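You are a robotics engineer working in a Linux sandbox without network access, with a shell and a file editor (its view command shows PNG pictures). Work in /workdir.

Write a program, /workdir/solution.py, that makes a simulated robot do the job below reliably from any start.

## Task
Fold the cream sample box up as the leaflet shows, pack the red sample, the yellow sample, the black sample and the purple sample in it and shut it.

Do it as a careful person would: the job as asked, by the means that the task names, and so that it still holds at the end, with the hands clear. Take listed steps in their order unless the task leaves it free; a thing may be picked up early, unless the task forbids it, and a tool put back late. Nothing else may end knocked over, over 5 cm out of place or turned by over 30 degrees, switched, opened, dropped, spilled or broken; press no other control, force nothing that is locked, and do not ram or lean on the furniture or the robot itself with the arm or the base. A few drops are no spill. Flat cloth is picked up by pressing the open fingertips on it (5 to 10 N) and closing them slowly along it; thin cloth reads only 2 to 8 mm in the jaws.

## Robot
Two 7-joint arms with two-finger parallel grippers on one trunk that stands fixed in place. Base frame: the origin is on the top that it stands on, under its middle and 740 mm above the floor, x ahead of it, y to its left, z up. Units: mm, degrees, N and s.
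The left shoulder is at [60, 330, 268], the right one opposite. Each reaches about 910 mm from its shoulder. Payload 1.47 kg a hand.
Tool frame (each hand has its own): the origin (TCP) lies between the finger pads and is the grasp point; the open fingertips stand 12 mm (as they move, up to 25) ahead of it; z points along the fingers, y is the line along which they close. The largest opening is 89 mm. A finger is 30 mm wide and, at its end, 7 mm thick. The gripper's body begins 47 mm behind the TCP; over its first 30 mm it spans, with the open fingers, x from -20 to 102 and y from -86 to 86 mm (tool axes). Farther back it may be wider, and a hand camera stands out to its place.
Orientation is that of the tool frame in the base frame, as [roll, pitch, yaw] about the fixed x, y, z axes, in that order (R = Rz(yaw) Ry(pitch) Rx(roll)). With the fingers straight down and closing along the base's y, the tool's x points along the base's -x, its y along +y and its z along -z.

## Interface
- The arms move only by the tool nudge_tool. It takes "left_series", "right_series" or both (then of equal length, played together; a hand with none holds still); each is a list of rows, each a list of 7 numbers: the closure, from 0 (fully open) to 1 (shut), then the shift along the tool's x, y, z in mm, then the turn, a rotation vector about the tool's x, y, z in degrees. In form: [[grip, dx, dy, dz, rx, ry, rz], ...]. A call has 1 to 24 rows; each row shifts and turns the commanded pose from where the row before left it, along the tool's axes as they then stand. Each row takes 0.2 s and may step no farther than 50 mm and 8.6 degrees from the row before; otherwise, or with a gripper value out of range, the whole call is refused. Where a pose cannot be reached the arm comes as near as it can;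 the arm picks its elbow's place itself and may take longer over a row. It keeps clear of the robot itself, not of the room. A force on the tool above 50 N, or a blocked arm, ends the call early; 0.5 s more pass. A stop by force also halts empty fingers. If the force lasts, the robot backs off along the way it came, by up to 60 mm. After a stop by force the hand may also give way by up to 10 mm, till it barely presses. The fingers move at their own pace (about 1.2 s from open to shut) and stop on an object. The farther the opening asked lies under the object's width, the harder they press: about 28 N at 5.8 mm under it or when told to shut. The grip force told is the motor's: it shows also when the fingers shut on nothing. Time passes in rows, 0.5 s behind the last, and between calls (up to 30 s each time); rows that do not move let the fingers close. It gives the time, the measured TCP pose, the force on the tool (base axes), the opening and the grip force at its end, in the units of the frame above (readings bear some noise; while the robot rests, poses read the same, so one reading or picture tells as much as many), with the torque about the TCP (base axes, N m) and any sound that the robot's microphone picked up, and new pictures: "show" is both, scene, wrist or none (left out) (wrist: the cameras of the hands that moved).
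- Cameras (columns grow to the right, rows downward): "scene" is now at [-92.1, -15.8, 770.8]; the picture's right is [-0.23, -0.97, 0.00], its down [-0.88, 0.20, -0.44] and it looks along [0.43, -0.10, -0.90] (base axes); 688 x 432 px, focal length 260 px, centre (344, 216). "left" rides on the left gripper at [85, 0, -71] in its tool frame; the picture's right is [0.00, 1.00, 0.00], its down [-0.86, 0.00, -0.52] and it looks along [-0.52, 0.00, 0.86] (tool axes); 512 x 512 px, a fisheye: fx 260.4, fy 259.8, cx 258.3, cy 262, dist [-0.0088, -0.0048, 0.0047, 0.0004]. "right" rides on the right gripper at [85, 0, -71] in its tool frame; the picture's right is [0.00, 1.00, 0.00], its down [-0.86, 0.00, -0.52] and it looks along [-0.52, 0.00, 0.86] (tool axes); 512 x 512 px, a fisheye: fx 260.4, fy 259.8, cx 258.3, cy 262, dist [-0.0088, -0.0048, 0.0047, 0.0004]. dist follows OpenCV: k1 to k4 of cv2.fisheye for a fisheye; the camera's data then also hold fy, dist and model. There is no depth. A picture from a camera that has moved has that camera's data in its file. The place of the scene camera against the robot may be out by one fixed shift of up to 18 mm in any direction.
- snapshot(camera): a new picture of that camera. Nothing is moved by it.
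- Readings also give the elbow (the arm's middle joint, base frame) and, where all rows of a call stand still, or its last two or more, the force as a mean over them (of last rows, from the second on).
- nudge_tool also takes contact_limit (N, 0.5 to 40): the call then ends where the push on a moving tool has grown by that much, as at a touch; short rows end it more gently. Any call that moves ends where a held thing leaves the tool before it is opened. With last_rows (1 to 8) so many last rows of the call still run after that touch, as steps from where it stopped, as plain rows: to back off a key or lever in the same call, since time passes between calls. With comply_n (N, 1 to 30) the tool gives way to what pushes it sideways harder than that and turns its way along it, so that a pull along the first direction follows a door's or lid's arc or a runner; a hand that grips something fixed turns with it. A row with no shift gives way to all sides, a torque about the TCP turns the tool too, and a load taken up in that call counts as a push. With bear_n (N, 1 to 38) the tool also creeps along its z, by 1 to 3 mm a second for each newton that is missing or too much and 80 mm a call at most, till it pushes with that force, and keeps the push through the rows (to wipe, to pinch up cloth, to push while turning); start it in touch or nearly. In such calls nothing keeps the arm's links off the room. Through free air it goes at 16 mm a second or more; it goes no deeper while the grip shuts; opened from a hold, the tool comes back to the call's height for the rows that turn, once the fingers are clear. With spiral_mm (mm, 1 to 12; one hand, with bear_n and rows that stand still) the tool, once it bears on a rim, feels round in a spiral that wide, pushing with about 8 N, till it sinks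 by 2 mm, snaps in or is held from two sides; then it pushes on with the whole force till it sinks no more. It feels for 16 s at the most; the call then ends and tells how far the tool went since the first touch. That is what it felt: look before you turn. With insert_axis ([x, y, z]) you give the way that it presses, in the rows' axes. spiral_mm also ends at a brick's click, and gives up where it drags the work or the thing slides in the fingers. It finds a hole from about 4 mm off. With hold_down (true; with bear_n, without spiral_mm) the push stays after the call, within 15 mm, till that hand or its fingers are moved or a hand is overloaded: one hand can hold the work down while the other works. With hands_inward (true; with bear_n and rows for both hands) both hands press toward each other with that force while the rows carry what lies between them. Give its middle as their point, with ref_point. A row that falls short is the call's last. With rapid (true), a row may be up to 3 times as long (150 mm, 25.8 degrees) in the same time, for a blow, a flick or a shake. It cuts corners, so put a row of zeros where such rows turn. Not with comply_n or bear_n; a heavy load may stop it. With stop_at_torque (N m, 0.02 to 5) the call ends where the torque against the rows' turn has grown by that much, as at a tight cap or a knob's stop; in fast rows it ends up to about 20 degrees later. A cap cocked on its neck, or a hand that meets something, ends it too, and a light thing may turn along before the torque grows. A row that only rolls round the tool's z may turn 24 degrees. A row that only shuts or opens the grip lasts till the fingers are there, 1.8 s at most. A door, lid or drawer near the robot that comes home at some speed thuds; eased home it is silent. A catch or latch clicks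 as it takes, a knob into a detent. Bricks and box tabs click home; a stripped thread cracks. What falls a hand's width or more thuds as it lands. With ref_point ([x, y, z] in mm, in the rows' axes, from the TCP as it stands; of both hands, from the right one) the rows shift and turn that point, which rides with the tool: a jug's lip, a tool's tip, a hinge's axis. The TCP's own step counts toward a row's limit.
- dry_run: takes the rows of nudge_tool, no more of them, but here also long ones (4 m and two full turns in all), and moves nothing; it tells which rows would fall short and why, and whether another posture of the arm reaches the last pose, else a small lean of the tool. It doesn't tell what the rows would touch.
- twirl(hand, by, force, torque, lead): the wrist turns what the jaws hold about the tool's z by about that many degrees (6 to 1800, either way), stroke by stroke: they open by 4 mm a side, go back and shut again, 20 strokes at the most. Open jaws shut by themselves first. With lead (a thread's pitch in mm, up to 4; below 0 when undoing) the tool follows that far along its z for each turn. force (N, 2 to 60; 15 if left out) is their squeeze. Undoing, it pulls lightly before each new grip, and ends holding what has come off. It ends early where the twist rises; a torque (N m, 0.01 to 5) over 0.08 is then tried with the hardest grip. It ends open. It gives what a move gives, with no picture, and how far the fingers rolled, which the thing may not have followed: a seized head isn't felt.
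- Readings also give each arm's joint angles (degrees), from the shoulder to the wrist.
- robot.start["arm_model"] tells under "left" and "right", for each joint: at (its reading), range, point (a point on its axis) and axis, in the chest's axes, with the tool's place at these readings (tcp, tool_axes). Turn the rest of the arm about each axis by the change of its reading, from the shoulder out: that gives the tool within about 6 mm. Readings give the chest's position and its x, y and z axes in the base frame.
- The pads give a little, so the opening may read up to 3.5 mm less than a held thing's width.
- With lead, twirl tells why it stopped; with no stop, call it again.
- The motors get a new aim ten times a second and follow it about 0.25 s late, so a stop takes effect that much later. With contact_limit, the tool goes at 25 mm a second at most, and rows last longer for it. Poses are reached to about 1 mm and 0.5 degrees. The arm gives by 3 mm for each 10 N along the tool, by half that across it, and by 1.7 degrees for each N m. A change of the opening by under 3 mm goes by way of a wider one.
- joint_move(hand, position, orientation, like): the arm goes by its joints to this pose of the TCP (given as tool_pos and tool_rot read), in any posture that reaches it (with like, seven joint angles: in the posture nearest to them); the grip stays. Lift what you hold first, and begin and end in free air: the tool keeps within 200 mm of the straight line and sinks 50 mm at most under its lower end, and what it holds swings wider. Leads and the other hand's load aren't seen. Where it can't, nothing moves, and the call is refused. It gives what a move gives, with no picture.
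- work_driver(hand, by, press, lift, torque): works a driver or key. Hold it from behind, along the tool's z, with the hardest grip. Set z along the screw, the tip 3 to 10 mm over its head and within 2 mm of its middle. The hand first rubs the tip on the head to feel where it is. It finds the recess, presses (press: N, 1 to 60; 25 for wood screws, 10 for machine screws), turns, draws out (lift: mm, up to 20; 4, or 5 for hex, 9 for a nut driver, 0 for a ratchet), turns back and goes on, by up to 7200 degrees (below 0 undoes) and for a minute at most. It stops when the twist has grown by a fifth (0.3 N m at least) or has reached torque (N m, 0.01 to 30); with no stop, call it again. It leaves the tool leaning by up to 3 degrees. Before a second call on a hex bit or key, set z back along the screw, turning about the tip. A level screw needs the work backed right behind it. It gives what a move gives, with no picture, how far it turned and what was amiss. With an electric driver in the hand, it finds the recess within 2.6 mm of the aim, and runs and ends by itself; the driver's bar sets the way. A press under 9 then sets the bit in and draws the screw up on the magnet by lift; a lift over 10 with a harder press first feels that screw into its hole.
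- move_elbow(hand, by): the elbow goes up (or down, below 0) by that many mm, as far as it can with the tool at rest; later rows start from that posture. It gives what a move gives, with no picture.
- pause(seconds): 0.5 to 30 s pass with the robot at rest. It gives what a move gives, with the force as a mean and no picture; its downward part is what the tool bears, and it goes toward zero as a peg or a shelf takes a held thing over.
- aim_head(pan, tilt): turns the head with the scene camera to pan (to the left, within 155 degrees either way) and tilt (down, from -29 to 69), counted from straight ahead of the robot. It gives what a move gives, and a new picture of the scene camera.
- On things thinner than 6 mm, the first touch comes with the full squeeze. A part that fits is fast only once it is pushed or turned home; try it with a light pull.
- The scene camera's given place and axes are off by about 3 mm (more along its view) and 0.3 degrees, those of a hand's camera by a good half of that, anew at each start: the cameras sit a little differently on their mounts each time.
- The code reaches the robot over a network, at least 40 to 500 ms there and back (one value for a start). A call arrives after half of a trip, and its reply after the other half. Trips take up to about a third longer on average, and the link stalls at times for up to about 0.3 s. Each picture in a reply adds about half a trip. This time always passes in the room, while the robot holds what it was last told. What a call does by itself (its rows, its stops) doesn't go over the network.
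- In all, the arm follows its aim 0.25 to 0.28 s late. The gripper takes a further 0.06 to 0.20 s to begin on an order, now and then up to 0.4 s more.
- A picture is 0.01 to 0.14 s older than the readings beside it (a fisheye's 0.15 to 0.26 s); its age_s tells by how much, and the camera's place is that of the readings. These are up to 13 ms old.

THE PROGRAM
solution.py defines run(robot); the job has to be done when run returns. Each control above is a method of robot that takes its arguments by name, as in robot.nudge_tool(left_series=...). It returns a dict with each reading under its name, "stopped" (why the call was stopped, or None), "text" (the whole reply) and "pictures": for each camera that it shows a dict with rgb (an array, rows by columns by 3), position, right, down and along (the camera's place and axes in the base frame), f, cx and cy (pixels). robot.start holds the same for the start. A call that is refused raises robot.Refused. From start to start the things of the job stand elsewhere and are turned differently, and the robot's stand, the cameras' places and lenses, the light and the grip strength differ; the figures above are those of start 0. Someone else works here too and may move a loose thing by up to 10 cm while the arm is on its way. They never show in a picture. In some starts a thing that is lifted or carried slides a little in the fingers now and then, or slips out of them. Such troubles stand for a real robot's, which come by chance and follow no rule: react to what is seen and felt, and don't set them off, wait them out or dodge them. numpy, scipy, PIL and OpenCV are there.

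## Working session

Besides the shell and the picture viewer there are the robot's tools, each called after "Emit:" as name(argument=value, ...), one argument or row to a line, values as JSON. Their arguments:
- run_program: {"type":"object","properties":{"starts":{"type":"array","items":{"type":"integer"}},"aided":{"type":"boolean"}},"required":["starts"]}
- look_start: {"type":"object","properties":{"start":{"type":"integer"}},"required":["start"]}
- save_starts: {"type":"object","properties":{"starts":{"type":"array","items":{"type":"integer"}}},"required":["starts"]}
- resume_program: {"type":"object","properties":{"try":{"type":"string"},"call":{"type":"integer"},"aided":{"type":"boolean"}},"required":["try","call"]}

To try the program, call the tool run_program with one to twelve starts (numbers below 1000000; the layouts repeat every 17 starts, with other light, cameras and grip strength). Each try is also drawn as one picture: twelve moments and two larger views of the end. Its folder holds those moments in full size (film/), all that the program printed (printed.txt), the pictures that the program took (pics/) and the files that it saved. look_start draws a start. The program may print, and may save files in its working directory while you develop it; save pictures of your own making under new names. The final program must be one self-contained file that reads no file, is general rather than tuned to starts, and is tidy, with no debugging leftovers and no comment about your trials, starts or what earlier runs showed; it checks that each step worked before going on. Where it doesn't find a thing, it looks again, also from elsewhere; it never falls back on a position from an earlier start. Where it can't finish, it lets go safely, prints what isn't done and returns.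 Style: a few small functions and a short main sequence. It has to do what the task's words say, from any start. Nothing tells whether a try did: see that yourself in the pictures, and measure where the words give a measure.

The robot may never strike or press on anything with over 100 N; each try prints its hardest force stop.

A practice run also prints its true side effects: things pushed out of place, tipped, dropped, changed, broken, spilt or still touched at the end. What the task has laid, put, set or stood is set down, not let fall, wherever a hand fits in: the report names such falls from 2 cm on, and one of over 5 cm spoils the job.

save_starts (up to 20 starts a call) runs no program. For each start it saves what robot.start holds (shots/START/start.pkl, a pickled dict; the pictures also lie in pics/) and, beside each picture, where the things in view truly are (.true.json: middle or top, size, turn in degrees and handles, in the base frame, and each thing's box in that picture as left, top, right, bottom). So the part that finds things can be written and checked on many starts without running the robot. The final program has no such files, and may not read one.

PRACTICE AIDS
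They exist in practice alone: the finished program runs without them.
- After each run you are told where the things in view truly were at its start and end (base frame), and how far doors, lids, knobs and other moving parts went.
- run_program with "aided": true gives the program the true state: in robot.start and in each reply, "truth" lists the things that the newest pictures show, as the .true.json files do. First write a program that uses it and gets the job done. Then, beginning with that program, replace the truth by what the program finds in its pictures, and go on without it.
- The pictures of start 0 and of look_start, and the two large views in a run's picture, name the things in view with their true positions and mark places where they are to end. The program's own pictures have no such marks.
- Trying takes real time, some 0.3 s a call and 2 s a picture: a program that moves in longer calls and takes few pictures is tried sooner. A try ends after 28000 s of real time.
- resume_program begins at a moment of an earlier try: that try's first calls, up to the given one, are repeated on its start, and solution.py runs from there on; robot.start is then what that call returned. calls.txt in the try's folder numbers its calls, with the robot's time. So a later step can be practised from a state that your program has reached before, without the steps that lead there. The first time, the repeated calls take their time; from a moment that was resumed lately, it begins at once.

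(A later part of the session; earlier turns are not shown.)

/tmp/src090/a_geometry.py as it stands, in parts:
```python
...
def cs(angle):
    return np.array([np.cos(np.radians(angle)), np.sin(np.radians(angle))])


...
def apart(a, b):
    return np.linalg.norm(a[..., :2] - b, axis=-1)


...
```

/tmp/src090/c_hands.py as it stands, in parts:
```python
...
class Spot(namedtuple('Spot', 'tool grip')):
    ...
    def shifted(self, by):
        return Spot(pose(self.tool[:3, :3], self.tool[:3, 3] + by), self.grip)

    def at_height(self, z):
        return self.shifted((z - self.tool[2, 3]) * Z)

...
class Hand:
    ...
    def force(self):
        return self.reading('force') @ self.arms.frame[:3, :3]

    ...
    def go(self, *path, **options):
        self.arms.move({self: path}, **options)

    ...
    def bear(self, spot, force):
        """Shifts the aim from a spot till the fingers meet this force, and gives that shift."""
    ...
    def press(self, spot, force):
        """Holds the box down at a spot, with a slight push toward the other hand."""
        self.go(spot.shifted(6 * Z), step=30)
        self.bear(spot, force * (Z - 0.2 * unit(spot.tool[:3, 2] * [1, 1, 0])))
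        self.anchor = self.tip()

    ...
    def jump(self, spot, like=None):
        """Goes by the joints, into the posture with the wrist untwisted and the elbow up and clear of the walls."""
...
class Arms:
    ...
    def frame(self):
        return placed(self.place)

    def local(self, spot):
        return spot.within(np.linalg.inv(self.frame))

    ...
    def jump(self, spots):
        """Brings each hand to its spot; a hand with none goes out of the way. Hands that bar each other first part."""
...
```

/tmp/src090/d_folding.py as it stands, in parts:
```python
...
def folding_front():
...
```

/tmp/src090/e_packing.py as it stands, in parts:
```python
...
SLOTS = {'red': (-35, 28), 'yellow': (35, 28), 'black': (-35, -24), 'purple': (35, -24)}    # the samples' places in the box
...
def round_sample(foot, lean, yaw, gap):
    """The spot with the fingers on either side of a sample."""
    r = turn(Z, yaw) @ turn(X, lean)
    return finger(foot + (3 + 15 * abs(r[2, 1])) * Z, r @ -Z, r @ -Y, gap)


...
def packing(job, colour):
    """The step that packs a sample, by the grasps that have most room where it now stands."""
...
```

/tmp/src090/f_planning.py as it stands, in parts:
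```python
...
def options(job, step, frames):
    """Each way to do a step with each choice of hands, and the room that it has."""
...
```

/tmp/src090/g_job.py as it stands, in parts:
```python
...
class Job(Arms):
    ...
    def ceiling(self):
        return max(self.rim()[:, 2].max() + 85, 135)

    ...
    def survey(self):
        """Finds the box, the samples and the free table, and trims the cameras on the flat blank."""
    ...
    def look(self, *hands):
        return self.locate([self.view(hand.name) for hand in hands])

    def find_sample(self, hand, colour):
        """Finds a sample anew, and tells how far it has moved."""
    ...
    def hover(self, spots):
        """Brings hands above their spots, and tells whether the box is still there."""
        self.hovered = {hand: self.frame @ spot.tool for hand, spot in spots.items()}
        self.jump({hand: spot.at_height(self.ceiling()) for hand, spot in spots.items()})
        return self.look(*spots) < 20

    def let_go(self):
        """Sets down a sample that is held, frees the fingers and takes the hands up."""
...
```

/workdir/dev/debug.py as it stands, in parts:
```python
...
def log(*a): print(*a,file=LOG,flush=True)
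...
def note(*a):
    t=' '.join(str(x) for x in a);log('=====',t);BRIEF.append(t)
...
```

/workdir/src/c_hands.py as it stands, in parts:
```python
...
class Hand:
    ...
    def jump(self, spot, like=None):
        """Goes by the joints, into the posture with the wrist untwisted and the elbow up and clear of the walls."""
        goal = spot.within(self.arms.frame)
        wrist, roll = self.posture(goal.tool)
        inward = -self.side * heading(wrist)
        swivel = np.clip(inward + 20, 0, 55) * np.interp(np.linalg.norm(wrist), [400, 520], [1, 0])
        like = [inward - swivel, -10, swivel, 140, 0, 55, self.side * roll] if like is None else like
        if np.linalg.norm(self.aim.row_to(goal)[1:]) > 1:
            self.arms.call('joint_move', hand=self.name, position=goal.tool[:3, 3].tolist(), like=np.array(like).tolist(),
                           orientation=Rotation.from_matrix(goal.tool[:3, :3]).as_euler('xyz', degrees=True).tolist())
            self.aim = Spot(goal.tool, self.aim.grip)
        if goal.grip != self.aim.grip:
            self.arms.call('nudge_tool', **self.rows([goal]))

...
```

```bash
cd /workdir; awk '/BEGIN black sample/{n++} n>=1' runs/091_start23/log.txt | grep -E "BEGIN|SLIDE|SAMPLE|Setback|heard|stopped|^#.*nudge| [lr] tip" | sed -e 's/ q\[.*//' -e 's/nudge_tool //' -e 's/  */ /g' -e 's/\[ /[/g' -e 's/ e\[[^]]*\]//' | python3 -c "
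import sys
out=''
for l in sys.stdin:
    l=l.rstrip();out+=('\n' if l[:1] in '#=' else '')+l[:120]
print(out)" | cut -c1-230 | head -90
```

```text
===== BEGIN black sample l61 black sample [346.3 72. -176.2] r tip[-86.6 410.7 300.4] F[-0.5 0.1 -0.6] g24.2/0.0 l tip[-35.2 -23.8 211.2] F[0. 0.1 0.2] g0.1/22.5
#398 {'l': 1} t=647.1 l tip[-35.4 -23.8 211. ] F[-0.1 -0.1 -0.1] g62.8/0.0 l tip[-86. -218.6 211.4] F[-0.7 -0.3 0.5] g62.8/0.2
#401 {'l': 6} t=654.6 l tip[-85.6 -218.6 74.3] F[0.7 0.2 -0.3] g62.8/0.1 SAMPLE black 6.7 [425. 294. 8.] ([453.0, 272.0, 18.0], 0)
#403 {'l': 2} t=655.9 l tip[-91.8 -216.3 36.2] F[-0.4 0. -1. ] g62.8/0.0
#404 {'l': 3} t=657.1 l tip[-94.3 -216.2 11.1] F[-1.6 -2.1 7.7] g63.9/1.7
#405 {'l': 1} t=658.5 l tip[-96.3 -215.5 13.1] F[-1. -1.7 11.8] g37.4/1.7
#406 {'l': 6, 'contact_limit': 4} t=659.8 stopped in row 3 (left hand): the force on the tool changed by as much as was  l tip[-98.4 -214.8 12.5] F[-0.4 -1.6 3.3] g36.0/0.1
#407 {'l': 1} t=661.0 l tip[-98.5 -215. 11.3] F[-0.4 -0.1 0.8] g57.5/0.1
#408 {'l': 8} t=663.4 l tip[-98.8 -214.4 211.8] F[-0.7 0.1 0.1] g57.5/0.0
===== Setback: the sample is not between the fingers
===== BEGIN black sample l3 black sample [346.3 73.6 -176.5] l tip[-35.3 -24.1 211.3] F[-0.2 1. 1. ] g57.5/0.0
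#410 {'l': 1} t=669.7 l tip[-35.5 -24.1 211.3] F[-1. -1.1 -0.2] g62.8/0.1 l tip[-91.4 -213.7 211.8] F[-0.3 -0.6 -0.4] g62.8/0.1
#413 {'l': 6} t=674.8 l tip[-92.8 -216.3 72.9] F[-0.2 -0.1 -0.9] g62.8/0.1 SAMPLE black 39.1 [458. 273. 8.] ([458.0, 269.0, 23.0], 56)
#415 {'l': 6} t=676.9 l tip[-93.6 -216.6 211. ] F[-1.3 0.8 -0.2] g62.8/0.0
===== Setback: the sample has moved
===== SLIDE left [87. 0. 46.6] [0. -1. 0.] [331.6 44. -186.7] l tip[87.3 0. 211.4] F[-0.4 0.9 1. ] g62.8/0.1
#417 {'l': 1} t=680.6 l tip[87. -0.1 211.4] F[1. 0. 0.4] g28.5/0.0
#419 {'l': 4} t=682.4 l tip[85.2 0.9 51.5] F[0.5 0.2 0.5] g28.5/0.1
#420 {'l': 4} t=683.8 l tip[86.9 -0.6 22.5] F[0.3 0.2 0.3] g28.5/0.0
#421 {'l': 1} t=685.2 l tip[87. -0.6 22.3] F[0.9 -0.2 -1.1] g3.0/25.3
#422 {'l': 3} t=686.5 l tip[100.4 13.5 23.2] F[-0. -0.6 -1.4] g3.0/24.3
#423 {'l': 1} t=687.7 l tip[85.8 -0.4 23.2] F[-0.8 0.6 -0.1] g24.0/0.0
#424 {'l': 8} t=690.1 l tip[87.8 -1.4 210.1] F[0.1 -0.2 -0.9] g24.0/0.1
===== BEGIN black sample l62 black sample [329.9 40.6 -186. ] l tip[-35.2 -25.8 212.6] F[0.2 -0.3 -0.7] g24.0/0.0
#427 {'l': 1} t=693.5 l tip[-35.7 -25.9 213. ] F[-0.5 0.9 -0.3] g62.8/0.1 l tip[-99.9 -245.2 213.1] F[0.1 -0.4 -0.6] g62.8/0.1
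#430 {'l': 6} t=697.8 l tip[-99.6 -243.9 78.5] F[0. -0.2 0. ] g62.8/0.1 SAMPLE black 3.0 [458. 270. 8.] ([458.0, 269.0, 23.0], 56)
#432 {'l': 2} t=699.1 l tip[-100.9 -242. 39.8] F[0.2 -0.6 0.2] g62.8/0.0
#433 {'l': 3} t=700.3 l tip[-99. -241.9 9.6] F[0.7 0.5 -0.4] g62.8/0.1
#434 {'l': 1} t=701.7 l tip[-100. -240.9 12.9] F[-0.5 0.5 7.2] g38.2/5.9
#435 {'l': 24} t=707.2 l tip[-44.2 -44.8 58.3] F[-0.4 -0.3 0.4] g38.2/5.5
#436 {'l': 2} t=708.2 l tip[-35.6 -25.5 58.5] F[0.6 0.1 0.1] g38.2/5.5
#438 {'l': 4} t=710.0 l tip[-33.7 -25.5 15.5] F[1. -0.1 -0.3] g38.2/5.6
#439 {'l': 5, 'contact_limit': 4} t=711.7 stopped in row 5 (left hand): the force on the tool changed by as much as was  l tip[-35.4 -25.4 8.1] F[0.7 -0.6 0.3] g38.2/5.3
#440 {'l': 1} t=713.1 l tip[-35.4 -25.4 8.1] F[0. -0.3 -0.6] g56.8/0.0
#441 {'l': 5} t=714.8 l tip[-36.9 -27.4 93.1] F[0.7 -0.1 -0.2] g56.8/0.1 SAMPLE black 15.9 [374. 78. 3.] ([377.0, 70.0, 18.0], 56)
#443 {'l': 5} t=716.6 l tip[-34.2 -29.6 214.7] F[-0.6 -0.2 0.9] g56.8/0.0
===== Setback: the sample is not in its slot
===== BEGIN black sample r103 black sample [332.9 43. -187.3] l tip[-89.3 -300.7 299.9] F[-0.4 -0.1 0.2] g56.8/0.1 r tip[-35.3 -24.2 211.1] F[0.2 -0.2 0.4] g24.2/0.1
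#446 {'r': 1} t=725.3 r tip[-35.2 -24.2 211. ] F[0.9 0.6 0. ] g63.0/0.0 r tip[-35.9 -40.2 211.7] F[-0.1 0.7 0. ] g63.0/0.1
#449 {'r': 6} t=728.4 r tip[-34.9 -39.7 87.1] F[-0. -0.6 -0.3] g63.0/0.0 SAMPLE black 6.7 [377. 72. 3.] ([377.0, 70.0, 18.0], 56)
#451 {'r': 3} t=729.9 r tip[-38.9 -34.6 34.4] F[0.8 1. 2.6] g63.4/0.7
#452 {'r': 3} t=731.8 r tip[-40.1 -35.1 4.7] F[-2.4 -1.7 3.8] g67.3/2.3
#453 {'r': 1} t=737.4 r tip[-39.2 -35.8 5.1] F[0.3 -0.4 6.2] g40.8/1.6
#454 {'r': 24} t=742.9 r tip[-34.7 -25.9 52.8] F[0.2 -0.1 0.1] g35.7/0.1
#455 {'r': 3} t=744.1 r tip[-35.5 -23.8 52.9] F[-0.3 -0.5 0.2] g35.7/0.1
#457 {'r': 5} t=746.1 r tip[-35.2 -23.4 10.8] F[0.5 -0.4 0.5] g35.7/0.1
#458 {'r': 8, 'contact_limit': 4} t=748.2 stopped in row 7 (right hand): the force on the tool changed by as much as was r tip[-34.9 -24.1 3.1] F[0.4 -0.2 0.4] g35.7/0.0
#459 {'r': 1} t=749.4 r tip[-34.8 -24.1 3. ] F[-0.2 0.5 -0.3] g55.9/0.0
#460 {'r': 9} t=751.8 r tip[-34.2 -24.9 209.5] F[-0.6 -0.1 -0.5] g55.9/0.2
===== Setback: the sample has slipped out
===== BEGIN black sample l3 black sample [308.1 40.3 -183.3] r tip[-172.9 362.1 300.8] F[0. -0.4 -0.4] g55.9/0.1 l tip[-35.3 -24.2 211.4] F[-0.8 -0.6 0.6] g56.8/0.1
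#463 {'l': 1} t=758.3 l tip[-35.4 -24.3 211.5] F[0.2 0.1 -0.2] g62.9/0.2
===== BEGIN black sample r3 black sample [312.6 61. -179.3] l tip[-150.6 -267.4 300.6] F[-0.1 -0.5 0. ] g62.9/0.1 r tip[-35.1 -24.1 211. ] F[0.1 0.8 0.4] g55.9/0.1
#467 {'r': 1} t=765.1 r tip[-35.2 -24.1 210.9] F[-0.2 0.5 -0.4] g62.6/0.1 r tip[-63.6 -11.2 211.1] F[0.2 -0. 0.5] g62.6/0.0
#470 {'r': 6} t=768.8 r tip[-63.7 -8.2 88.2] F[-0.2 -0.3 -0.7] g62.6/0.0 SAMPLE black 27.2 [380. 99. 3.] ([382.0, 97.0, 19.0], 68)
#472 {'r': 6} t=770.9 r tip[-62. -8.3 209.9] F[-0.4 0.4 -0.2] g62.6/0.1
===== Setback: the sample has moved
===== SLIDE right [87. 0. 46.6] [0. -1. 0.] [343.4 -14.5 -169.5] r tip[87.6 -0.1 211.3] F[0.3 -0.7 -0.3] g62.6/0.0
#474 {'r': 1} t=774.6 r tip[87.5 -0.2 211.3] F[0.5 0.3 0.5] g28.9/0.1
#476 {'r': 4} t=776.4 r tip[89.6 0.3 49.5] F[0.4 0.1 0.3] g28.9/0.0
#477 {'r': 4} t=777.8 r tip[87.8 -1.1 22.2] F[-0.3 -0.5 -0.1] g28.9/0.1
#478 {'r': 1} t=779.2 r tip[88. -1.1 22.1] F[-0.6 -0.2 0.4] g2.8/25.0
#479 {'r': 9} t=781.7 r tip[56.4 90.6 23.8] F[-0.6 0.4 -0.9] g2.8/25.0
#480 {'r': 1} t=782.9 r tip[87.1 0.6 23.8] F[0.6 -0.9 0. ] g24.1/0.1
#481 {'r': 8} t=785.1 r tip[85.8 1.4 211.7] F[0. -0.3 0.2] g24.1/0.0
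===== BEGIN black sample r86 black sample [344.4 -18.2 -169.7] r tip[-35.4 -23.5 211. ] F[0.6 0.8 0.2] g24.1/0.0
#484 {'r': 1} t=788.2 r tip[-34.7 -23.6 211.6] F[0.1 0.1 -0.7] g62.6/0.1 r tip[-55.5 -106.8 210.7] F[0.1 0.1 0.1] g62.6/0.1
#487 {'r': 6} t=795.0 r tip[-56.2 -104.8 85.7] F[-0.5 0.7 0.1] g62.6/0.1 SAMPLE black 74.2 [398. 27. 3.] ([405.0, 32.0, 19.0], 67)
#489 {'r': 6} t=797.1 r tip[-54.1 -103.3 211. ] F[-0.5 0.5 0.8] g62.6/0.1
===== Setback: the sample has moved
===== BEGIN black sample l53 black sample [344.2 -15.7 -169.8] r tip[-58. 330.2 300.4] F[0.4 -0.3 -0.2] g62.6/0.0 l tip[-35.1 -22.2 212.4] F[-0.2 0.1 -0.1] g62.9/0.0 l tip[-61.6 -33.9 213.2] F[-0.3 0.2 0.5] g62.9/0.0
#494 {'l': 5} t=809.6 l tip[-62.6 -33.9 92.8] F[0.1 -0.1 0.8] g62.9/0.1 SAMPLE black 3.0 [401. 27. 3.] ([405.0, 32.0, 19.0], 67)
#496 {'l': 3} t=811.1 l tip[-66.1 -32.4 37.5] F[0.3 -0.2 -0.1] g62.9/0.0
#497 {'l': 3} t=812.3 l tip[-66. -33.4 5.1] F[0.4 -0.1 -0.1] g62.9/0.1
#498 {'l': 1} t=813.7 l tip[-68.2 -32.4 7.8] F[-2.4 0.2 5.4] g36.7/2.6
#499 {'l': 6, 'contact_limit': 4} t=814.9 stopped in row 3 (left hand): the force on the tool changed by as much as was  l tip[-67.8 -32.4 8. ] F[-0.4 -1.5 3.5] g36.0/0.1
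#500 {'l': 1} t=816.1 l tip[-66.2 -32.4 6.8] F[0.5 0.4 0.3] g56.7/0.1
#501 {'l': 9} t=818.5 l tip[-63.6 -31.7 211.1] F[-0.1 -0.2 -0.1] g56.7/0.1
===== Setback: the sample is not between the fingers l tip[-176.5 -319.1 300.5] F[-0.6 0.6 0.1] g56.7/0.0
```

```bash
cd /workdir; for r in 29 21 31; do grep -E "SAMPLE|Setback: the sample" runs/091_start$r/log.txt | grep -B1 Setback | cut -c1-100; done; for r in 21 43 36 26; do dev/lg 091_start$r 'front wall' 1 | cut -c1-200 | awk 'NR<=2 || /LOOK/ {print substr($0,1,90)} /^#/{a[n++]=$0} END{for(i=n-13;i<n-2;i++)print a[i]}' | sed -e 's/ e\[[^]]*\]//g' -e 's/ g[0-9.]*\/[0-9.]*//g' | cut -c1-150 | tail -12; done
```

```text
   SAMPLE black 3.0 [185. 282.   8.] ([187.0, 278.0, 18.0], 0)
===== Setback: the sample is not between the fingers
   SAMPLE black 70.0 [221. 222.   8.] ([220.0, 222.0, 18.0], 0)
===== Setback: the sample has moved
   SAMPLE yellow 4.2 [518. 258.   8.] ([518.0, 255.0, 18.0], 0)
===== Setback: the sample is not between the fingers
   SAMPLE yellow 78.7 [467. 198.   8.] ([470.0, 195.0, 18.0], 0)
===== Setback: the sample has moved
   SAMPLE red 4.2 [188. 258.   8.] ([188.0, 255.0, 18.0], 0)
===== Setback: the sample is not between the fingers
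   SAMPLE red 30.0 [212. 240.   8.] ([215.0, 239.0, 18.0], 0)
===== Setback: the sample has moved
--
   SAMPLE red 14.6 [284. -72.   3.] ([286.0, -72.0, 13.0], 0)
===== Setback: the sample is not in its slot
#148 {'l': 5, 'r': 5} t=281.6 l tip[-0.5 -143.6 111.5] F[0.3 -0.5 0.3] g4
#136 {'l': 6} t=263.6 l tip[0.3 -143.9 13.9] F[-0. 0.2 -0.7] r tip[-1.2 40.3 8.5] F[-1.8 3.1 27.1] T [300.6 35.2 89.1]
#137 {'l': 3} t=265.0 l tip[-0.1 -144.1 0.8] F[0.9 1.1 2.5] r tip[-1.3 40.3 8.5] F[-2.4 4.4 27.3] T 
#138 {'l': 6} t=267.1 l tip[-0.3 -137.1 0.1] F[-0.1 -8.2 0.5] r tip[-1.2 40.2 8.5] F[-1.9 4.5 26.1] T 
#139 {'l': 1} t=268.1 l tip[-0.4 -137. 0.1] F[-0.5 -7.7 0.7] r tip[-1.3 40.4 8.5] F[-2.3 3.6 26.8] T 
#140 {'l': 1} t=269.3 l tip[-0.2 -136.8 0. ] F[-1.6 -8.1 0.7] r tip[-1.3 40.3 8.5] F[-3.2 3.1 29. ] T [300.6 35.4 89.2]
#141 {'l': 1} t=270.3 l tip[-0.2 -137. -0.1] F[1.6 -7.9 5.2] r tip[-1.2 40.4 8.5] F[-1.3 3.1 28.4] T [300.4 35.6 89.2]
#142 {'l': 3} t=272.1 stopped in row 3 (left hand): the held thing left the tool; the commanded pose is now the measured one l tip[-0.3 -135.6 5.3] F[
#143 {'r': 7} t=274.3 r tip[-1.2 40.2 8.5] F[-1.3 2.9 30.7] T 
#144 {'l': 1} t=275.4 l tip[0.4 -128.8 3.2] F[0. -0.4 0.8] r tip[-1.2 40.2 8.5] F[-0.5 1.9 30.2] T 
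#145 {'l': 3} t=276.9 l tip[1.2 -121.8 17.2] F[0.3 -0.2 0.5] r tip[-1.2 40.2 8.5] F[0.2 2.7 30.6] T [297.8 35.6 89.4]
#146 {'l': 3} t=278.3 l tip[-0.4 -106.7 32.8] F[0.2 0.1 0.7] r tip[-1.2 40.2 8.5] F[0.1 1.9 30.6] T 
#209 {'l': 5, 'r': 5} t=438.4 l tip[1.4 -142.4 110.6] F[-0.2 0.6 0.3] g48
#197 {'l': 3} t=419.7 l tip[-0.4 -145.8 0.7] F[0.3 0.4 1.2] r tip[0.6 42.6 8.4] F[-2.6 4.2 27.6] T [293. 10.6 83.4]
#198 {'l': 6} t=421.8 l tip[0.2 -136.5 0.3] F[-1.2 -6.9 -0.5] r tip[0.6 42.7 8.4] F[-2.3 4.7 28.8] T 
#199 {'l': 1} t=423.0 l tip[0.3 -136.3 0.1] F[-0.4 -8.3 1.7] r tip[0.7 42.6 8.4] F[-1.8 3.2 26.9] T 
#200 {'l': 1} t=424.1 l tip[0.2 -136.3 0.1] F[0.2 -8.2 3.7] r tip[0.6 42.7 8.4] F[-2.1 2.9 28.2] T Lfe=90
#201 {'l': 1} t=425.2 l tip[0.2 -136.3 0. ] F[1.9 -7.1 4.4] r tip[0.6 42.8 8.4] F[-1.6 3.4 26.9] T 
#202 {'l': 1} t=426.4 l tip[0.2 -136.4 0. ] F[1. -9.1 5.5] r tip[0.6 42.7 8.4] F[-1. 4. 27.4] T 
#203 {'l': 3} t=428.2 stopped in row 3 (left hand): the held thing left the tool; the commanded pose is now the measured one l tip[0.7 -134.6 5.6] F[-
#204 {'r': 7} t=430.6 r tip[0.7 42.5 8.4] F[-0.4 4.5 27.9] T [290. 11. 83.6]
#205 {'l': 1} t=431.8 l tip[-0.8 -128.5 3.1] F[0.2 -1.2 0.9] r tip[0.7 42.4 8.4] F[-1. 4.8 27.8] T 
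#206 {'l': 3} t=433.3 l tip[0.9 -120.5 18.8] F[-0.4 0.2 -0.2] r tip[0.7 42.4 8.4] F[-0.4 3.7 27.4] T 
#207 {'l': 3} t=434.9 l tip[0.5 -107.6 33.4] F[0.5 -0.4 -0.9] r tip[0.7 42.4 8.4] F[-0.6 5. 27.2] T 
#177 {'l': 5, 'r': 5} t=316.8 l tip[0.2 40.2 112.8] F[1.1 -1.4 -0.8] g0.
#165 {'r': 6} t=300.8 l tip[0.3 41.1 8.1] F[-1.2 4.8 27.7] r tip[0.2 -144.6 14.4] F[1.1 -0.2 0.1] T 
#166 {'r': 3} t=302.1 l tip[0.3 41.1 8.1] F[-1.2 4.5 27.4] r tip[0.3 -143.5 0.7] F[-1.2 0.5 2.8] T [271.4 33.8 -8.3]
#167 {'r': 6} t=304.0 l tip[0.3 41.2 8.1] F[-1.2 5.4 28. ] r tip[-0.6 -137.3 0.4] F[1.6 -7. 0.6] T 
#168 {'r': 1} t=304.9 l tip[0.3 41.2 8.1] F[-1.3 5.1 28.3] r tip[-0.7 -137.1 0.3] F[2. -8.5 2.2] T 
#169 {'r': 1} t=305.9 l tip[0.3 41.2 8.1] F[-0.8 5.1 28.4] r tip[-0.7 -137.1 0.3] F[-1.1 -8.4 1.9] T 
#170 {'r': 1} t=306.7 l tip[0.2 41.3 8.1] F[-1.8 4.9 28.2] r tip[-0.7 -137.1 0.3] F[-0.5 -8.5 3.3] T 
#171 {'r': 3} t=308.4 stopped in row 3 (right hand): the held thing left the tool; the commanded pose is now the measured one l tip[0.5 41.8 8.8] F[-0
#172 {'l': 6} t=310.3 l tip[0.5 40.9 8.3] F[0.6 5.4 25.6] T [271.4 35.2 -8.3]
#173 {'r': 1} t=311.2 l tip[0.5 40.8 8.3] F[-0.3 5.5 25.5] r tip[-0.3 -129.2 7. ] F[0.3 0. 0.5] T 
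#174 {'r': 3} t=312.5 l tip[0.5 40.8 8.3] F[-0.2 4.8 24.3] r tip[-0.4 -121.7 23.1] F[0.3 -0.1 0.6] T 
#175 {'r': 3} t=313.8 l tip[0.4 40.7 8.3] F[-0.6 4.6 26.3] r tip[-0.3 -107.5 39.7] F[0.4 0.1 -0.9] T [271.4 35. -8.1]
#233 {'l': 5, 'r': 5} t=415.8 l tip[-0.1 39.8 112.9] F[-0.1 0. -0.3] g0.0
#221 {'r': 3} t=400.8 l tip[0.3 41.2 8.2] F[-1. 5.8 25.2] r tip[1. -144.2 0.8] F[0.3 -0.8 0.6] T [306.2 59. 104. ]
#222 {'r': 6} t=402.6 l tip[0.1 41.1 8.4] F[0. 5.6 26.5] r tip[0.7 -137.3 0.3] F[1.7 -8. 0.3] T 
#223 {'r': 1} t=403.5 l tip[0.3 41.2 8.4] F[0.2 6. 25.4] r tip[0.8 -137.2 -0.1] F[1.5 -8. 0.6] T 
#224 {'r': 1} t=404.3 l tip[0.3 41.2 8.4] F[-0.6 5.6 25.9] r tip[0.8 -137.1 -0.2] F[-0.3 -8.5 3. ] T 
#225 {'r': 1} t=405.2 l tip[0.3 41.2 8.4] F[-1. 5.4 25.5] r tip[0.9 -137.1 -0.2] F[1.4 -8.9 2. ] T 
#226 {'r': 1} t=406.0 l tip[0.3 41.2 8.4] F[-0.3 5.7 25. ] r tip[0.8 -137. -0.2] F[1. -10. 1.7] T 
#227 {'r': 3} t=407.6 stopped in row 3 (right hand): the held thing left the tool; the commanded pose is now the measured one l tip[0.2 41.2 8.9] F[0.
#228 {'l': 6} t=409.5 l tip[0. 41.1 8.1] F[0.9 5.6 29.2] T [304. 58.8 103.8]
#229 {'r': 1} t=410.4 l tip[0.1 41.1 8.1] F[-0.2 5.7 28.8] r tip[-0.5 -128.8 3.4] F[0.2 -0.4 0.1] T 
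#230 {'r': 3} t=411.6 l tip[0. 41. 8.1] F[1.2 5.5 29.3] r tip[0. -121.3 18.6] F[0.8 -0.3 -0.3] T 
#231 {'r': 3} t=412.9 l tip[0. 41. 8.2] F[-0.8 5. 29. ] r tip[-0.8 -107.2 33.3] F[-0.8 0.2 1.1] T 
```

```bash
cd /workdir; dev/lg 091_start9 'right back ear' 1 | cut -c1-260 | head -12;  dev/lg 091_start29 'left back ear' 1 | cut -c1-260 | head -10; dev/lg 091_start26 'left lid wing' 1 | cut -c1-230 | tail -12
```

```text
===== BEGIN right back ear l21 [272.9 -98.7 -27.7]
#261 joint_move {'hand': 'right',
#262 {'l': 2, 'r': 2} t=577.3 l tip[-127.8 56.1 111.6] e[1.9 -1.1 0.6] F[-0. -0.4 0. ] g0.0/21.9 r tip[64.5 -64.6 113.6] e[0.2 -0.7 1.4] F[0.2 0.8 0.1] g0.0/22.2 T Lbe=94 Lfe=90 Ls=92 Rfe=90 Rs=90 fw=89 iw=98 wt=81 [273. -98.8 -27.5]
#263 joint_move {'hand': 'left', l tip[-33.5 466.9 300.3] e[96.2 409.7 189.3] F[-0.2 0.1 0.6] g0.0/22.4 T Rbe=-20
#264 joint_move {'hand': 'right', r tip[273.2 -117.9 299.6] e[208.9 -53.9 187.4] F[1.1 -0.2 0.1] g0.0/21.8 T [273.3 -98.9 -28. ]
#265 joint_move {'hand': 'right', r tip[-44.8 -27.5 110.6] e[-318.1 90.3 -189.4] F[0.2 0.5 0.6] g0.0/21.8 T [273. -98.8 -27.5]
#266 joint_move {'hand': 'left', l tip[129. 62.9 111.4] e[162.3 -403.7 -188.6] F[0.6 0.6 -0.5] g0.0/22.2 T [272.9 -99. -27.5] LOOK ['r', 'l'] moved 0.5 err [0.2 0. -0.1] | Lbe=90 Lfe=90 Ls=88 Rbe=-20 Rfe=90 Rs=88 fw=89 iw=93 wt=87
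#269 {'r': 4} t=594.6 r tip[-46.5 -28.9 12.3] e[-1.5 -0.9 0.3] F[0.8 0.3 0.9] g0.0/21.4 T [273. -98.8 -27.5]
#270 {'r': 4} t=596.5 r tip[-44.6 -28.2 5.8] e[-0.5 0.5 1.7] F[1.7 -1.9 6.3] g0.0/21.0 T [273. -98. -27.6]
#271 {'r': 2} t=597.9 r tip[-44.4 -28. 5.5] e[-1.9 2.2 3.6] F[-2.3 -2.8 11.7] g0.0/20.5 T [273.2 -98. -27.6]
#272 {'r': 2} t=599.3 r tip[-44.1 -27.6 5.1] e[-1.8 4.1 5. ] F[-5.7 -3.4 19.8] g0.0/20.6 T [274. -98. -27.6]

===== BEGIN left back ear r70 [317.1 -3. 162.3]
#190 joint_move {'hand': 'right', r tip[-129.1 62.5 111.1] e[-33.4 118.6 -6. ] F[-0.3 -0.2 -0.1] g0.1/21.2 T Lbe=-25 Lfe=90 Ls=90 Rbe=-25 Rfe=90 Rs=90 fw=89 iw=94 wt=85 [316.3 -5.9 162.5]
#191 joint_move {'hand': 'left', l tip[45.2 -28.1 110.6] e[-14.2 32.2 -0. ] F[0.4 0.2 0.3] g80.7/0.1 T 
#192 {'l': 1} t=318.7 l tip[45.1 -28. 110.6] e[0.1 -0. -0.5] F[1.3 -0.3 0.3] g0.0/22.7 T  LOOK ['l', 'r'] moved 2.9 err [-0.1 -0.1 -0.2] | Lbe=-20 Lfe=90 Ls=88 Rbe=-20 Rfe=90 Rs=88 fw=89 iw=93 wt=87
#195 {'l': 4} t=320.9 l tip[45.3 -28.1 9.5] e[0.3 -0.1 -0.3] F[-0.1 -0.3 -0.4] g0.0/22.8 T [316.2 -5.8 162.5]
#196 {'l': 4} t=322.2 l tip[44.7 -28. 3.2] e[0.1 0.5 0.9] F[2.9 -1.9 8.7] g0.0/22.6 T [316.4 -6.6 162.2]
#197 {'l': 1} t=323.0 l tip[44.6 -27.9 3.1] e[-0.1 1.4 1.7] F[3.6 -0.4 12.6] g0.0/22.3 T [316.8 -6.8 162.5]
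#198 {'l': 1} t=323.9 l tip[44.5 -28. 3.1] e[-0.5 1.6 2.3] F[1.8 0.4 9.8] g0.0/21.8 T 
#199 {'l': 1} t=324.6 l tip[44.5 -28. 3. ] e[-0.6 1.8 3.4] F[3.6 0.2 14.7] g0.0/21.8 T  LOOK ['r'] moved 1.4 err [-0.2 0.3 -0.1] | Lbe=-20 Lfe=90 Ls=88 Rbe=-20 Rfe=90 Rs=88 fw=89 iw=93 wt=87
===== BEGIN left lid wing l35 [150.1 85.2 -127.7]
#462 joint_move {'hand': 'left', l tip[-145. 187.7 110.6] e[-232.1 185. 0. ] F[-0.4 0.3 -0.7] g24.0/0.1 T Lbe=94 Lfe=90 Ls=91 Rbe=91 Rw=91 f=60 [154.1 80.9 -128. ]
#463 {'l': 1} t=782.1 l tip[-144.9 187.7 110.4] e[-0.7 -0.3 -0.2] F[0.6 0.4 -0.4] g0.1/23.1 T 
#464 joint_move {'hand': 'right', r tip[35.3 184.7 111.2] e[-103.4 -314.5 -188.8] F[0.9 0.5 -0.8] g0.1/19.4 T Rs=91 [154.3 80.6 -127.5] LOOK ['r', 'l'] moved 5.5 err [-1. -0.7 -0.5] | Lbe=90 Lfe=90 Ls=88 Rbe=90 Rfe=90 Rs=88 Rw=90 
#467 {'r': 4} t=787.3 r tip[35.7 184.5 9.9] e[0.7 -0.5 0.1] F[0. -0.4 -0.1] g0.1/20.4 T iw=97
#468 {'r': 5} t=789.0 r tip[32.7 184.9 3. ] e[-1.8 -0. 1.7] F[4.6 0.7 10.8] g0.1/20.2 T [154.8 82.1 -127.2]
#469 {'r': 2} t=790.0 r tip[31.7 184.4 2.6] e[-3.6 -0.8 4. ] F[9.6 1.3 26.1] g0.1/21.7 T [155.3 82.4 -127.5]
#470 {'r': 1} t=790.9 r tip[31.7 184.5 2.6] e[-5. -1.1 4.9] F[7.2 1.4 23. ] g0.1/22.2 T [155.3 82.6 -127.5]
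#471 {'r': 1} t=792.1 stopped in row 1 (right hand): the force on the tool passed its limit at 51 N (the readings are from after t r tip[31. 184. 3.2] e[-6.7 -2.1 6.7] F[4. -0.6 6.4] g0.1/20.0 T iw=98 [155. 83. -127.]
#472 {'r': 5} t=793.8 r tip[33.6 182.1 109. ] e[2.6 -1.9 -2.1] F[0.6 -0.7 -0.4] g0.1/20.2 T [155. 82.8 -127.1] LOOK ['r', 'l'] moved 2.0 err [0.3 0.2 -0. ] | Lbe=90 Lfe=90 Ls=88 Rbe=90 Rfe=90 Rs=88 Rw=90 f=58 fw=89 iw=93 wt=87
===== #449 l35 Lw=0/1
===== Setback: stopped in row 1 (right hand): the force on the tool passed its limit at 51 N (the readings are from after the
```

```bash
cd /workdir; cat > /tmp/iw.py <<'E'
import re,glob,sys
for f in sorted(sum([glob.glob(f'/workdir/runs/{p}/log.txt') for p in sys.argv[1:]],[])):
    t=open(f).read()
    for blk in re.split(r'===== BEGIN ',t)[1:]:
        if not blk.startswith('front wall'):continue
        h=blk[11];calls=re.split(r'\n(?=#\d)',blk)
        rows=[]
        for c in calls[1:]:
            m=re.search(rf'    {h} tip\[(.*?)\] e\[(.*?)\] F\[(.*?)\] g([\d.]+)/([\d.]+)',c);n=re.search(rf"'{h}': (\d+)",c.split('\n')[0])
            if m and n:
                iw=re.search(r'iw=(-?\d+)',c);rows.append((int(n[1]),*[[float(x) for x in m[k].split()] for k in(1,2,3)],m[4],m[5],'left the tool' in c,iw and iw[1]))
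        k=[i for i,r in enumerate(rows) if -141<r[1][1]<-133 and r[1][2]<2]
        if not k:continue
        k=k[-1];r=rows[k];n=rows[k+1]
        print(f.split('/')[3][:3],f.split('/')[3][9:].ljust(2),blk.split('\n')[0][11:].replace('  ',' ').ljust(26),'FAIL' if 'slips off' in blk else 'ok  ','tip',r[1][1:],'e',r[2][1:],'F',r[3][1:],'g',r[4],r[5],'| stop' if n[6] else '|     ',n[1][1:],n[3][1:],n[7],[x[7] for x in rows[k+2:k+4]])
E
python3 /tmp/iw.py '086_*' '087_*' '091_*' | sort -k 7,7 -s | sed 's/, /,/g' | cut -c1-190
```

```text
091 21 l3 [298.5 33.7 89.5]       FAIL tip [-136.4,0.0] e [-7.2,4.7] F [-9.9,3.0] g 50.1 5.5 | stop [-135.4,4.9] [-0.7,-0.6] None [None,None]
091 32 r27 [301.  1.5 99.9]       FAIL tip [-136.2,0.0] e [-9.0,5.2] F [-11.1,2.7] g 50.5 5.4 | stop [-134.9,4.8] [-0.8,-0.2] None [None,None]
091 43 l3 [291.2  8.3 83.4]       FAIL tip [-136.0,0.0] e [-5.4,3.7] F [-9.4,2.3] g 49.7 4.8 | stop [-134.4,6.1] [-0.2,0.5] None [None,None]
086 32 r23 [295.  6.1 98.7]       ok   tip [-135.9,0.1] e [-6.3,4.5] F [-8.9,1.6] g 50.1 4.3 |      [-135.3,6.4] [-11.5,1.9] 4 ['13','36']
087 32 r3 [299.5  3.4 99.4]       ok   tip [-136.1,0.0] e [-7.4,5.2] F [-8.7,2.9] g 49.5 4.8 |      [-135.5,4.9] [-13.2,1.5] 4 ['12','36']
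091 32 r3 [299.4  3.6 99.4]       ok   tip [-137.5,0.2] e [-7.6,5.1] F [-10.0,4.4] g 49.2 4.3 |      [-136.8,6.0] [-11.9,1.9] 4 ['13','40']
086 32 r25 [299.4 -1.8 99.4]      FAIL tip [-136.4,-0.1] e [-6.6,4.1] F [-7.4,4.7] g 49.8 4.2 | stop [-135.8,5.4] [-0.6,0.8] None [None,None]
086 32 r25 [299.8  0.4 99.1]      FAIL tip [-136.1,-0.1] e [-7.1,3.9] F [-8.8,3.1] g 50.0 4.7 | stop [-134.6,5.1] [0.1,-0.5] None [None,None]
086 32 r24 [297.5  2.3 98.8]      FAIL tip [-135.8,0.0] e [-6.3,4.8] F [-9.2,3.1] g 50.2 5.6 | stop [-134.6,5.3] [0.8,-0.1] None [None,None]
086 32 r23 [296.3  4.1 98.8]      FAIL tip [-135.8,0.0] e [-5.2,3.7] F [-9.7,1.5] g 50.2 5.0 | stop [-135.5,5.3] [-0.7,-0.3] None [None,None]
087 32 r26 [300.2  1.4 99.6]      FAIL tip [-136.4,0.3] e [-7.8,4.9] F [-9.8,2.9] g 49.6 5.6 | stop [-134.9,5.3] [-0.5,0.5] None [None,None]
091 21 l23 [300.5 35.  89.1]      FAIL tip [-137.0,-0.1] e [-6.8,4.6] F [-7.9,5.2] g 49.5 4.4 | stop [-135.6,5.3] [-0.5,-0.3] None [None,None]
091 26 r3 [304.1 61.6 103.5]      FAIL tip [-136.6,0.0] e [-6.7,4.5] F [-10.3,2.2] g 50.4 4.6 | stop [-134.9,4.5] [0.5,-0.1] 4 [None,None]
091 43 l18 [292.7 10.8 83.1]      FAIL tip [-136.4,0.0] e [-6.8,4.1] F [-9.1,5.5] g 49.5 4.7 | stop [-134.6,5.6] [-0.3,0.4] None [None,None]
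086 21 r20 [284.8 33.8 99.1]      ok   tip [-136.9,0.1] e [-6.3,3.7] F [-7.5,3.5] g 49.6 4.5 |      [-136.1,6.9] [-11.1,0.8] 4 ['13','33']
086 25 r9 [233.5 -49.5 47.7]      ok   tip [-136.9,0.1] e [-4.5,1.2] F [-9.3,1.6] g 50.5 5.0 |      [-135.2,6.8] [-11.6,0.9] 5 ['16','55']
087 19 r12 [267.8 13.2 -3.6]      ok   tip [-137.6,0.1] e [-4.4,-0.7] F [-8.4,4.3] g 50.1 5.0 |      [-137.0,5.7] [-11.6,0.3] 4 ['16','51']
087 28 l5 [309.1 -5.1 204.2]      ok   tip [-136.8,0.0] e [-5.5,-1.5] F [-9.7,1.8] g 50.6 4.6 |      [-136.0,5.0] [-12.1,0.9] 4 ['15','58']
091 26 r-3 [256.9 45.6 93.3]      ok   tip [-136.4,-0.1] e [-7.2,4.0] F [-9.3,2.5] g 50.7 5.2 |      [-136.1,6.5] [-13.5,1.3] 4 ['15','39']
091 29 l17 [317.7 -8. 162.2]      ok   tip [-136.5,0.1] e [-4.2,0.4] F [-9.8,3.0] g 50.8 5.4 |      [-135.4,6.4] [-10.9,1.4] 4 ['14','50']
091 36 r15 [268.1 34.5 -8.3]      ok   tip [-137.3,0.1] e [-5.1,-0.6] F [-9.9,1.1] g 50.2 5.3 |      [-136.6,6.2] [-11.5,0.7] 4 ['16','52']
091 9  l24 [300.6 17.9 83.2]      ok   tip [-136.4,-0.1] e [-5.7,4.0] F [-9.5,2.3] g 50.3 4.3 |      [-135.0,6.9] [-11.1,0.8] 4 ['13','37']
091 26 r10 [306.9 59.9 104.1]     FAIL tip [-137.0,-0.2] e [-6.9,4.5] F [-10.0,1.7] g 50.5 4.5 | stop [-135.2,5.5] [-0.2,-0.2] None [None,None]
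086 2  l17 [272.9 -4.3 180.3]     ok   tip [-135.5,0.0] e [-4.1,-0.9] F [-8.5,3.0] g 50.9 4.8 |      [-134.6,6.3] [-12.0,1.8] 4 ['15','53']
086 22 l28 [366.9 18.5 260.2]     ok   tip [-136.4,0.2] e [-4.2,-0.5] F [-8.2,3.7] g 50.7 4.9 |      [-135.5,6.1] [-11.4,0.3] 4 ['14','54']
086 23 r37 [317.8 13.5 103.5]     ok   tip [-136.4,0.0] e [-6.7,3.8] F [-8.0,2.5] g 49.3 4.2 |      [-135.1,7.8] [-11.0,1.0] 5 ['13','35']
086 24 l29 [370.2 46.3 254.3]     ok   tip [-134.5,0.0] e [-4.1,-1.1] F [-9.0,1.6] g 50.1 4.9 |      [-134.1,6.3] [-10.2,1.0] 3 ['12','52']
087 25 l25 [315. -67.3 181.4]     ok   tip [-134.4,-0.2] e [-4.3,-1.0] F [-9.6,1.4] g 51.7 5.2 |      [-133.9,5.8] [-10.9,1.4] 4 ['13','50']
087 31 r21 [298.2  7.2 250.4]     ok   tip [-136.8,0.3] e [-4.8,0.6] F [-8.6,3.3] g 49.9 4.1 |      [-135.7,6.9] [-10.2,1.3] 4 ['14','45']
087 34 r21 [292.2 -35. 257.2]     ok   tip [-137.2,0.2] e [-4.8,0.5] F [-9.5,2.3] g 50.0 4.4 |      [-135.9,5.6] [-12.3,1.2] 4 ['15','52']
087 39 l37 [390.  10.7 277.4]     ok   tip [-136.5,0.1] e [-5.1,-0.4] F [-10.1,5.3] g 50.5 5.4 |      [-135.9,4.9] [-10.4,1.4] 3 ['14','47']
091 23 r37 [317.7 13.5 103.4]     ok   tip [-135.8,0.2] e [-6.0,3.7] F [-10.9,0.7] g 49.5 5.2 |      [-134.8,7.6] [-11.5,0.4] 4 ['13','29']
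091 31 r21 [302.4 -3.2 250.1]     ok   tip [-136.7,0.1] e [-5.5,0.8] F [-9.1,3.0] g 49.7 5.2 |      [-136.0,6.2] [-10.9,0.0] 4 ['14','48']
091 39 l34 [382.8 17.7 279.3]     ok   tip [-136.1,0.1] e [-4.2,-0.3] F [-10.1,3.0] g 50.5 5.0 |      [-135.4,5.4] [-10.6,0.9] 4 ['13','49']
091 43 l21 [348.9 -9.2 133.4]     ok   tip [-136.6,0.2] e [-6.0,2.1] F [-9.6,1.4] g 50.7 5.0 |      [-136.6,6.0] [-11.6,0.6] 4 ['14','45']
086 17 r23 [297.5 -29.9 256.9]    ok   tip [-135.8,0.2] e [-3.8,0.6] F [-10.4,1.8] g 50.0 5.5 |      [-134.6,5.4] [-11.8,0.8] 4 ['15','49']
086 20 r25 [340.5 -88.4 258.3]    ok   tip [-136.3,0.0] e [-3.5,0.0] F [-9.3,5.9] g 49.9 5.6 |      [-134.7,6.2] [-12.9,0.9] 4 ['16','54']
087 20 r28 [339.7 -85.5 258.7]    ok   tip [-136.3,0.1] e [-3.5,0.1] F [-10.1,4.1] g 50.4 5.8 |      [-135.3,6.2] [-11.4,1.3] 4 ['16','58']
087 33 r22 [291.7 -40.4 256.6]    ok   tip [-136.5,0.0] e [-3.9,0.2] F [-9.1,4.0] g 51.0 5.3 |      [-135.4,5.7] [-13.0,0.8] 4 ['15','54']
087 35 r28 [297.4 -48.8 258.5]    ok   tip [-135.1,0.2] e [-3.5,0.4] F [-9.8,3.2] g 50.4 5.3 |      [-133.9,5.1] [-11.3,1.7] 4 ['14','52']
087 47 r24 [299.6 -24.5 255.8]    ok   tip [-136.7,0.3] e [-3.9,0.6] F [-8.5,4.0] g 50.0 4.1 |      [-135.9,6.2] [-10.5,-0.2] 3 ['14','50']
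091 21 l23 [355.8 -14.2 129.3]    ok   tip [-136.7,0.1] e [-6.9,2.2] F [-8.3,3.8] g 51.0 5.0 |      [-136.0,5.6] [-11.5,0.0] 4 ['13','38']
091 27 r20 [351.6 -98.8 265.6]    ok   tip [-135.9,0.1] e [-3.7,-0.2] F [-9.5,4.1] g 50.8 5.2 |      [-133.6,6.4] [-9.2,0.5] 4 ['18','57']
091 35 r23 [294.1 -54.9 261.3]    ok   tip [-136.1,-0.1] e [-4.2,-0.2] F [-10.6,3.0] g 50.6 5.5 |      [-134.7,5.8] [-12.6,0.7] 4 ['16','55']
086 27 r17 [ 347.6 -100.6 265.5]  ok   tip [-135.9,0.3] e [-3.1,-0.1] F [-9.1,1.0] g 50.3 5.0 |      [-134.8,6.7] [-11.0,1.0] 4 ['16','52']
086 29 l31 [332.6  8.6 182. ]     ok   tip [-136.6,-0.1] e [-3.9,-0.1] F [-8.5,2.7] g 50.8 4.3 |      [-135.9,6.6] [-10.5,0.9] 4 ['15','49']
086 30 r23 [296.9 -32. 255. ]     ok   tip [-136.2,0.3] e [-4.4,0.9] F [-8.6,2.5] g 50.2 4.8 |      [-135.2,6.0] [-12.5,1.1] 4 ['16','51']
087 24 l28 [402.5 -4.1 239. ]     ok   tip [-135.9,0.0] e [-4.7,-1.1] F [-9.9,5.2] g 51.0 5.8 |      [-135.3,5.1] [-11.0,0.6] 4 ['14','52']
091 36 r16 [270.4 34.5 -8. ]      FAIL tip [-137.1,0.3] e [-5.4,-0.5] F [-8.5,3.3] g 50.2 5.4 | stop [-136.1,5.9] [-0.0,0.2] None [None,None]
```

```bash
cd /workdir; dev/lg 091_start9 'right back ear' 1 | cut -c1-290 | tail -n +13 | head -7;  dev/lg 091_start29 'left back ear' 1 | cut -c1-290 | tail -n +10 | head -5; grep -h "passed its limit" runs/091_start{9,29}/log.txt | cut -c1-330; cat > dev/t1.py <<'E'
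def work(job):
    job.survey()
    step=folding_front()
    room,way,first=max(options(job,step,job.frame[None]),key=lambda c:c[0][0])
    note('room',room,[h.name for h in first],job.place)
    job.hover(first);holder,hand=first;kw=way.act.keywords
    holder.press(kw['hold'],28);at=partial(front_pad,kw['camera'],0)
    arc=((4,0.5,0.5),(8,1,-2.5),(14,1.5,-3));res=[]
    for step in (9,1.2)*4:
      try:
        job.look(hand)
        hand.go(at((103,60),2,50),at((103,14),2,50),step=20)
        hand.go(at((103,2),2,50),at((103,-1.5),4,50),step=6)
        _,inward,up=hand.bear(at((94.5,-1),4,50),4*Z-9.5*Y)
        hand.go(*(at((48.5,up-0.8)+(46-inward-depth)*cs(a),tilt,50) for a,depth,tilt in arc),step=step)
        res.append((step,round(hand.force()[1])))
        hand.go(at((110,14),2,50),at((103,60),2,50),step=20)
      except Trouble as e: res.append((step,str(e)[:20]))
    note(res);job.let_go()
    for colour in SLOTS:
      try:
        st=packing(job,colour);w=st.ways[0];hand=w.hand;k=w.act.keywords
        job.jump({})
        grasp=lambda:job.local(round_sample(job.samples[colour],k['lean'],k['yaw'],64))
        hand.jump(grasp().at_height(job.ceiling()))
        out=[]
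        for h in (68,30,30):
            hand.go(grasp().shifted(h*Z),step=25);m=job.find_sample(hand,colour)
            t=[x for x in job.robot.truth if x['name']==colour+' sample'];out.append((round(m),t and round(float(apart(job.samples[colour],t[0]['centre'][:2])))))
        note(colour,k['lean'],out)
      except (Trouble,job.robot.Refused) as e: note(colour,str(e)[:50])
      job.let_go()
E
dev/mk
```

```text
#273 {'r': 1} t=600.5 r tip[-44. -27.5 5.2] e[-1.3 4.5 4.8] F[-3.5 -1.8 18.7] g0.0/20.9 T  LOOK ['l'] moved 0.9 err [-0.3 -0.5 -0.2] | Lbe=90 Lfe=90 Ls=88 Rbe=-20 Rfe=90 Rs=88 fw=89 iw=93 wt=87
#275 {'l': 5} t=603.5 l tip[127.9 62.4 12. ] e[-0.8 -0.1 -1. ] F[-0.9 -0.2 0.5] g0.0/22.4 r tip[-43.8 -28.4 5.2] e[-1.2 4.5 4.8] F[-3.3 -1.1 18.4] g0.0/21.3 T [273.9 -98. -27.5]
#276 {'l': 15} t=607.5 l tip[54.4 36.5 13.8] e[0.1 -1.2 0.8] F[-0.5 -0.7 1. ] g0.0/21.4 r tip[-43.8 -28.4 5.2] e[-1.1 4.6 4.8] F[-3.5 -1.8 18.9] g0.0/20.8 T Rbe=161 [274. -98. -27.6]
#277 pause {'seconds': 4} t=612.5 r tip[-43.8 -28.4 5.2] e[-1. 4.6 4.8] F[-2. -0.6 17.8] g0.0/21.0 T [274.2 -98. -27.6]
#278 {'l': 12} t=615.9 l tip[112. 23.5 34.6] e[0. -1.5 -0.4] F[0.2 -0.4 0.8] g0.0/21.7 r tip[-43.8 -28.4 5.2] e[-1. 4.7 4.8] F[-3.2 -1. 17.5] g0.0/21.2 T Rbe=94 [274.4 -98. -27.5]
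#279 {'l': 4} t=617.8 l tip[96. 28.3 36.1] e[4.5 3.3 1.1] F[6.7 1.9 -1.2] g0.0/21.8 r tip[-44.4 -27.9 5.2] e[-1.5 5.2 4.8] F[-3.6 -1.5 17.5] g0.0/21.3 T Rs=92 [274. -95.8 -26.8]
#280 {'l': 6} t=619.2 stopped in row 3 (right hand): the force on the tool passed its limit at 50 N (the readings are from after t l tip[96.3 26.8 37.7] e[-15.7 1.8 -25.4] F[0.7 -0.5 0.2] g0.0/21.4 r tip[-44. -28.9 5.5] e[-1.6 4.7 5.1] F[-1.1 -1.9 2.7] g0.0/21.3 T [273.6 -96.4 -26.5]
#199 {'l': 1} t=324.6 l tip[44.5 -28. 3. ] e[-0.6 1.8 3.4] F[3.6 0.2 14.7] g0.0/21.8 T  LOOK ['r'] moved 1.4 err [-0.2 0.3 -0.1] | Lbe=-20 Lfe=90 Ls=88 Rbe=-20 Rfe=90 Rs=88 fw=89 iw=93 wt=87
#201 {'r': 5} t=326.5 l tip[45.3 -29. 3. ] e[-0.6 1.9 3.4] F[4.1 -0.7 13.9] g0.0/22.1 r tip[-128.6 62.3 12.2] e[0.2 -0.2 -0.9] F[-0.8 -0.8 0. ] g0.1/21.0 T [316.7 -6.9 162.5]
#202 {'r': 15} t=330.1 l tip[45.1 -29.2 3. ] e[-0.8 1.8 3.4] F[3.8 -0.5 13.7] g0.0/22.1 r tip[-54.7 36.9 12.2] e[-0.4 -0.7 -0.9] F[-0.6 -0.3 -0.1] g0.1/20.9 T Lbe=162 [316.8 -6.8 162.5]
#203 pause {'seconds': 4} t=334.6 l tip[45.2 -28.8 2.8] e[-0.9 2.1 3.2] F[3. -0.9 14.4] g0.0/22.3 T Lbe=161 [317. -6.8 162.4]
#204 {'r': 12} t=337.6 l tip[45.2 -29.1 2.8] e[-1. 2.2 3.2] F[3.5 1.1 13.6] g0.0/22.5 r tip[-112. 24.8 35.2] e[0. -0.2 0.1] F[0.5 -0.2 -0.3] g0.1/21.8 T Lbe=93 [317.2 -6.8 162.5]
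#280 nudge_tool {'l': 6} t=619.2 stopped in row 3 (right hand): the force on the tool passed its limit at 50 N (the readings are from after the stop); the commanded pose is now the measured one
===== Setback: stopped in row 3 (right hand): the force on the tool passed its limit at 50 N (the readings are from after the
#206 nudge_tool {'r': 6} t=340.0 stopped in row 3 (left hand): the force on the tool passed its limit at 50 N (the readings are from after the stop); the commanded pose is now the measured one
===== Setback: stopped in row 3 (left hand): the force on the tool passed its limit at 50 N (the readings are from after the 
74349 solution.py
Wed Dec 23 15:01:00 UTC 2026
```

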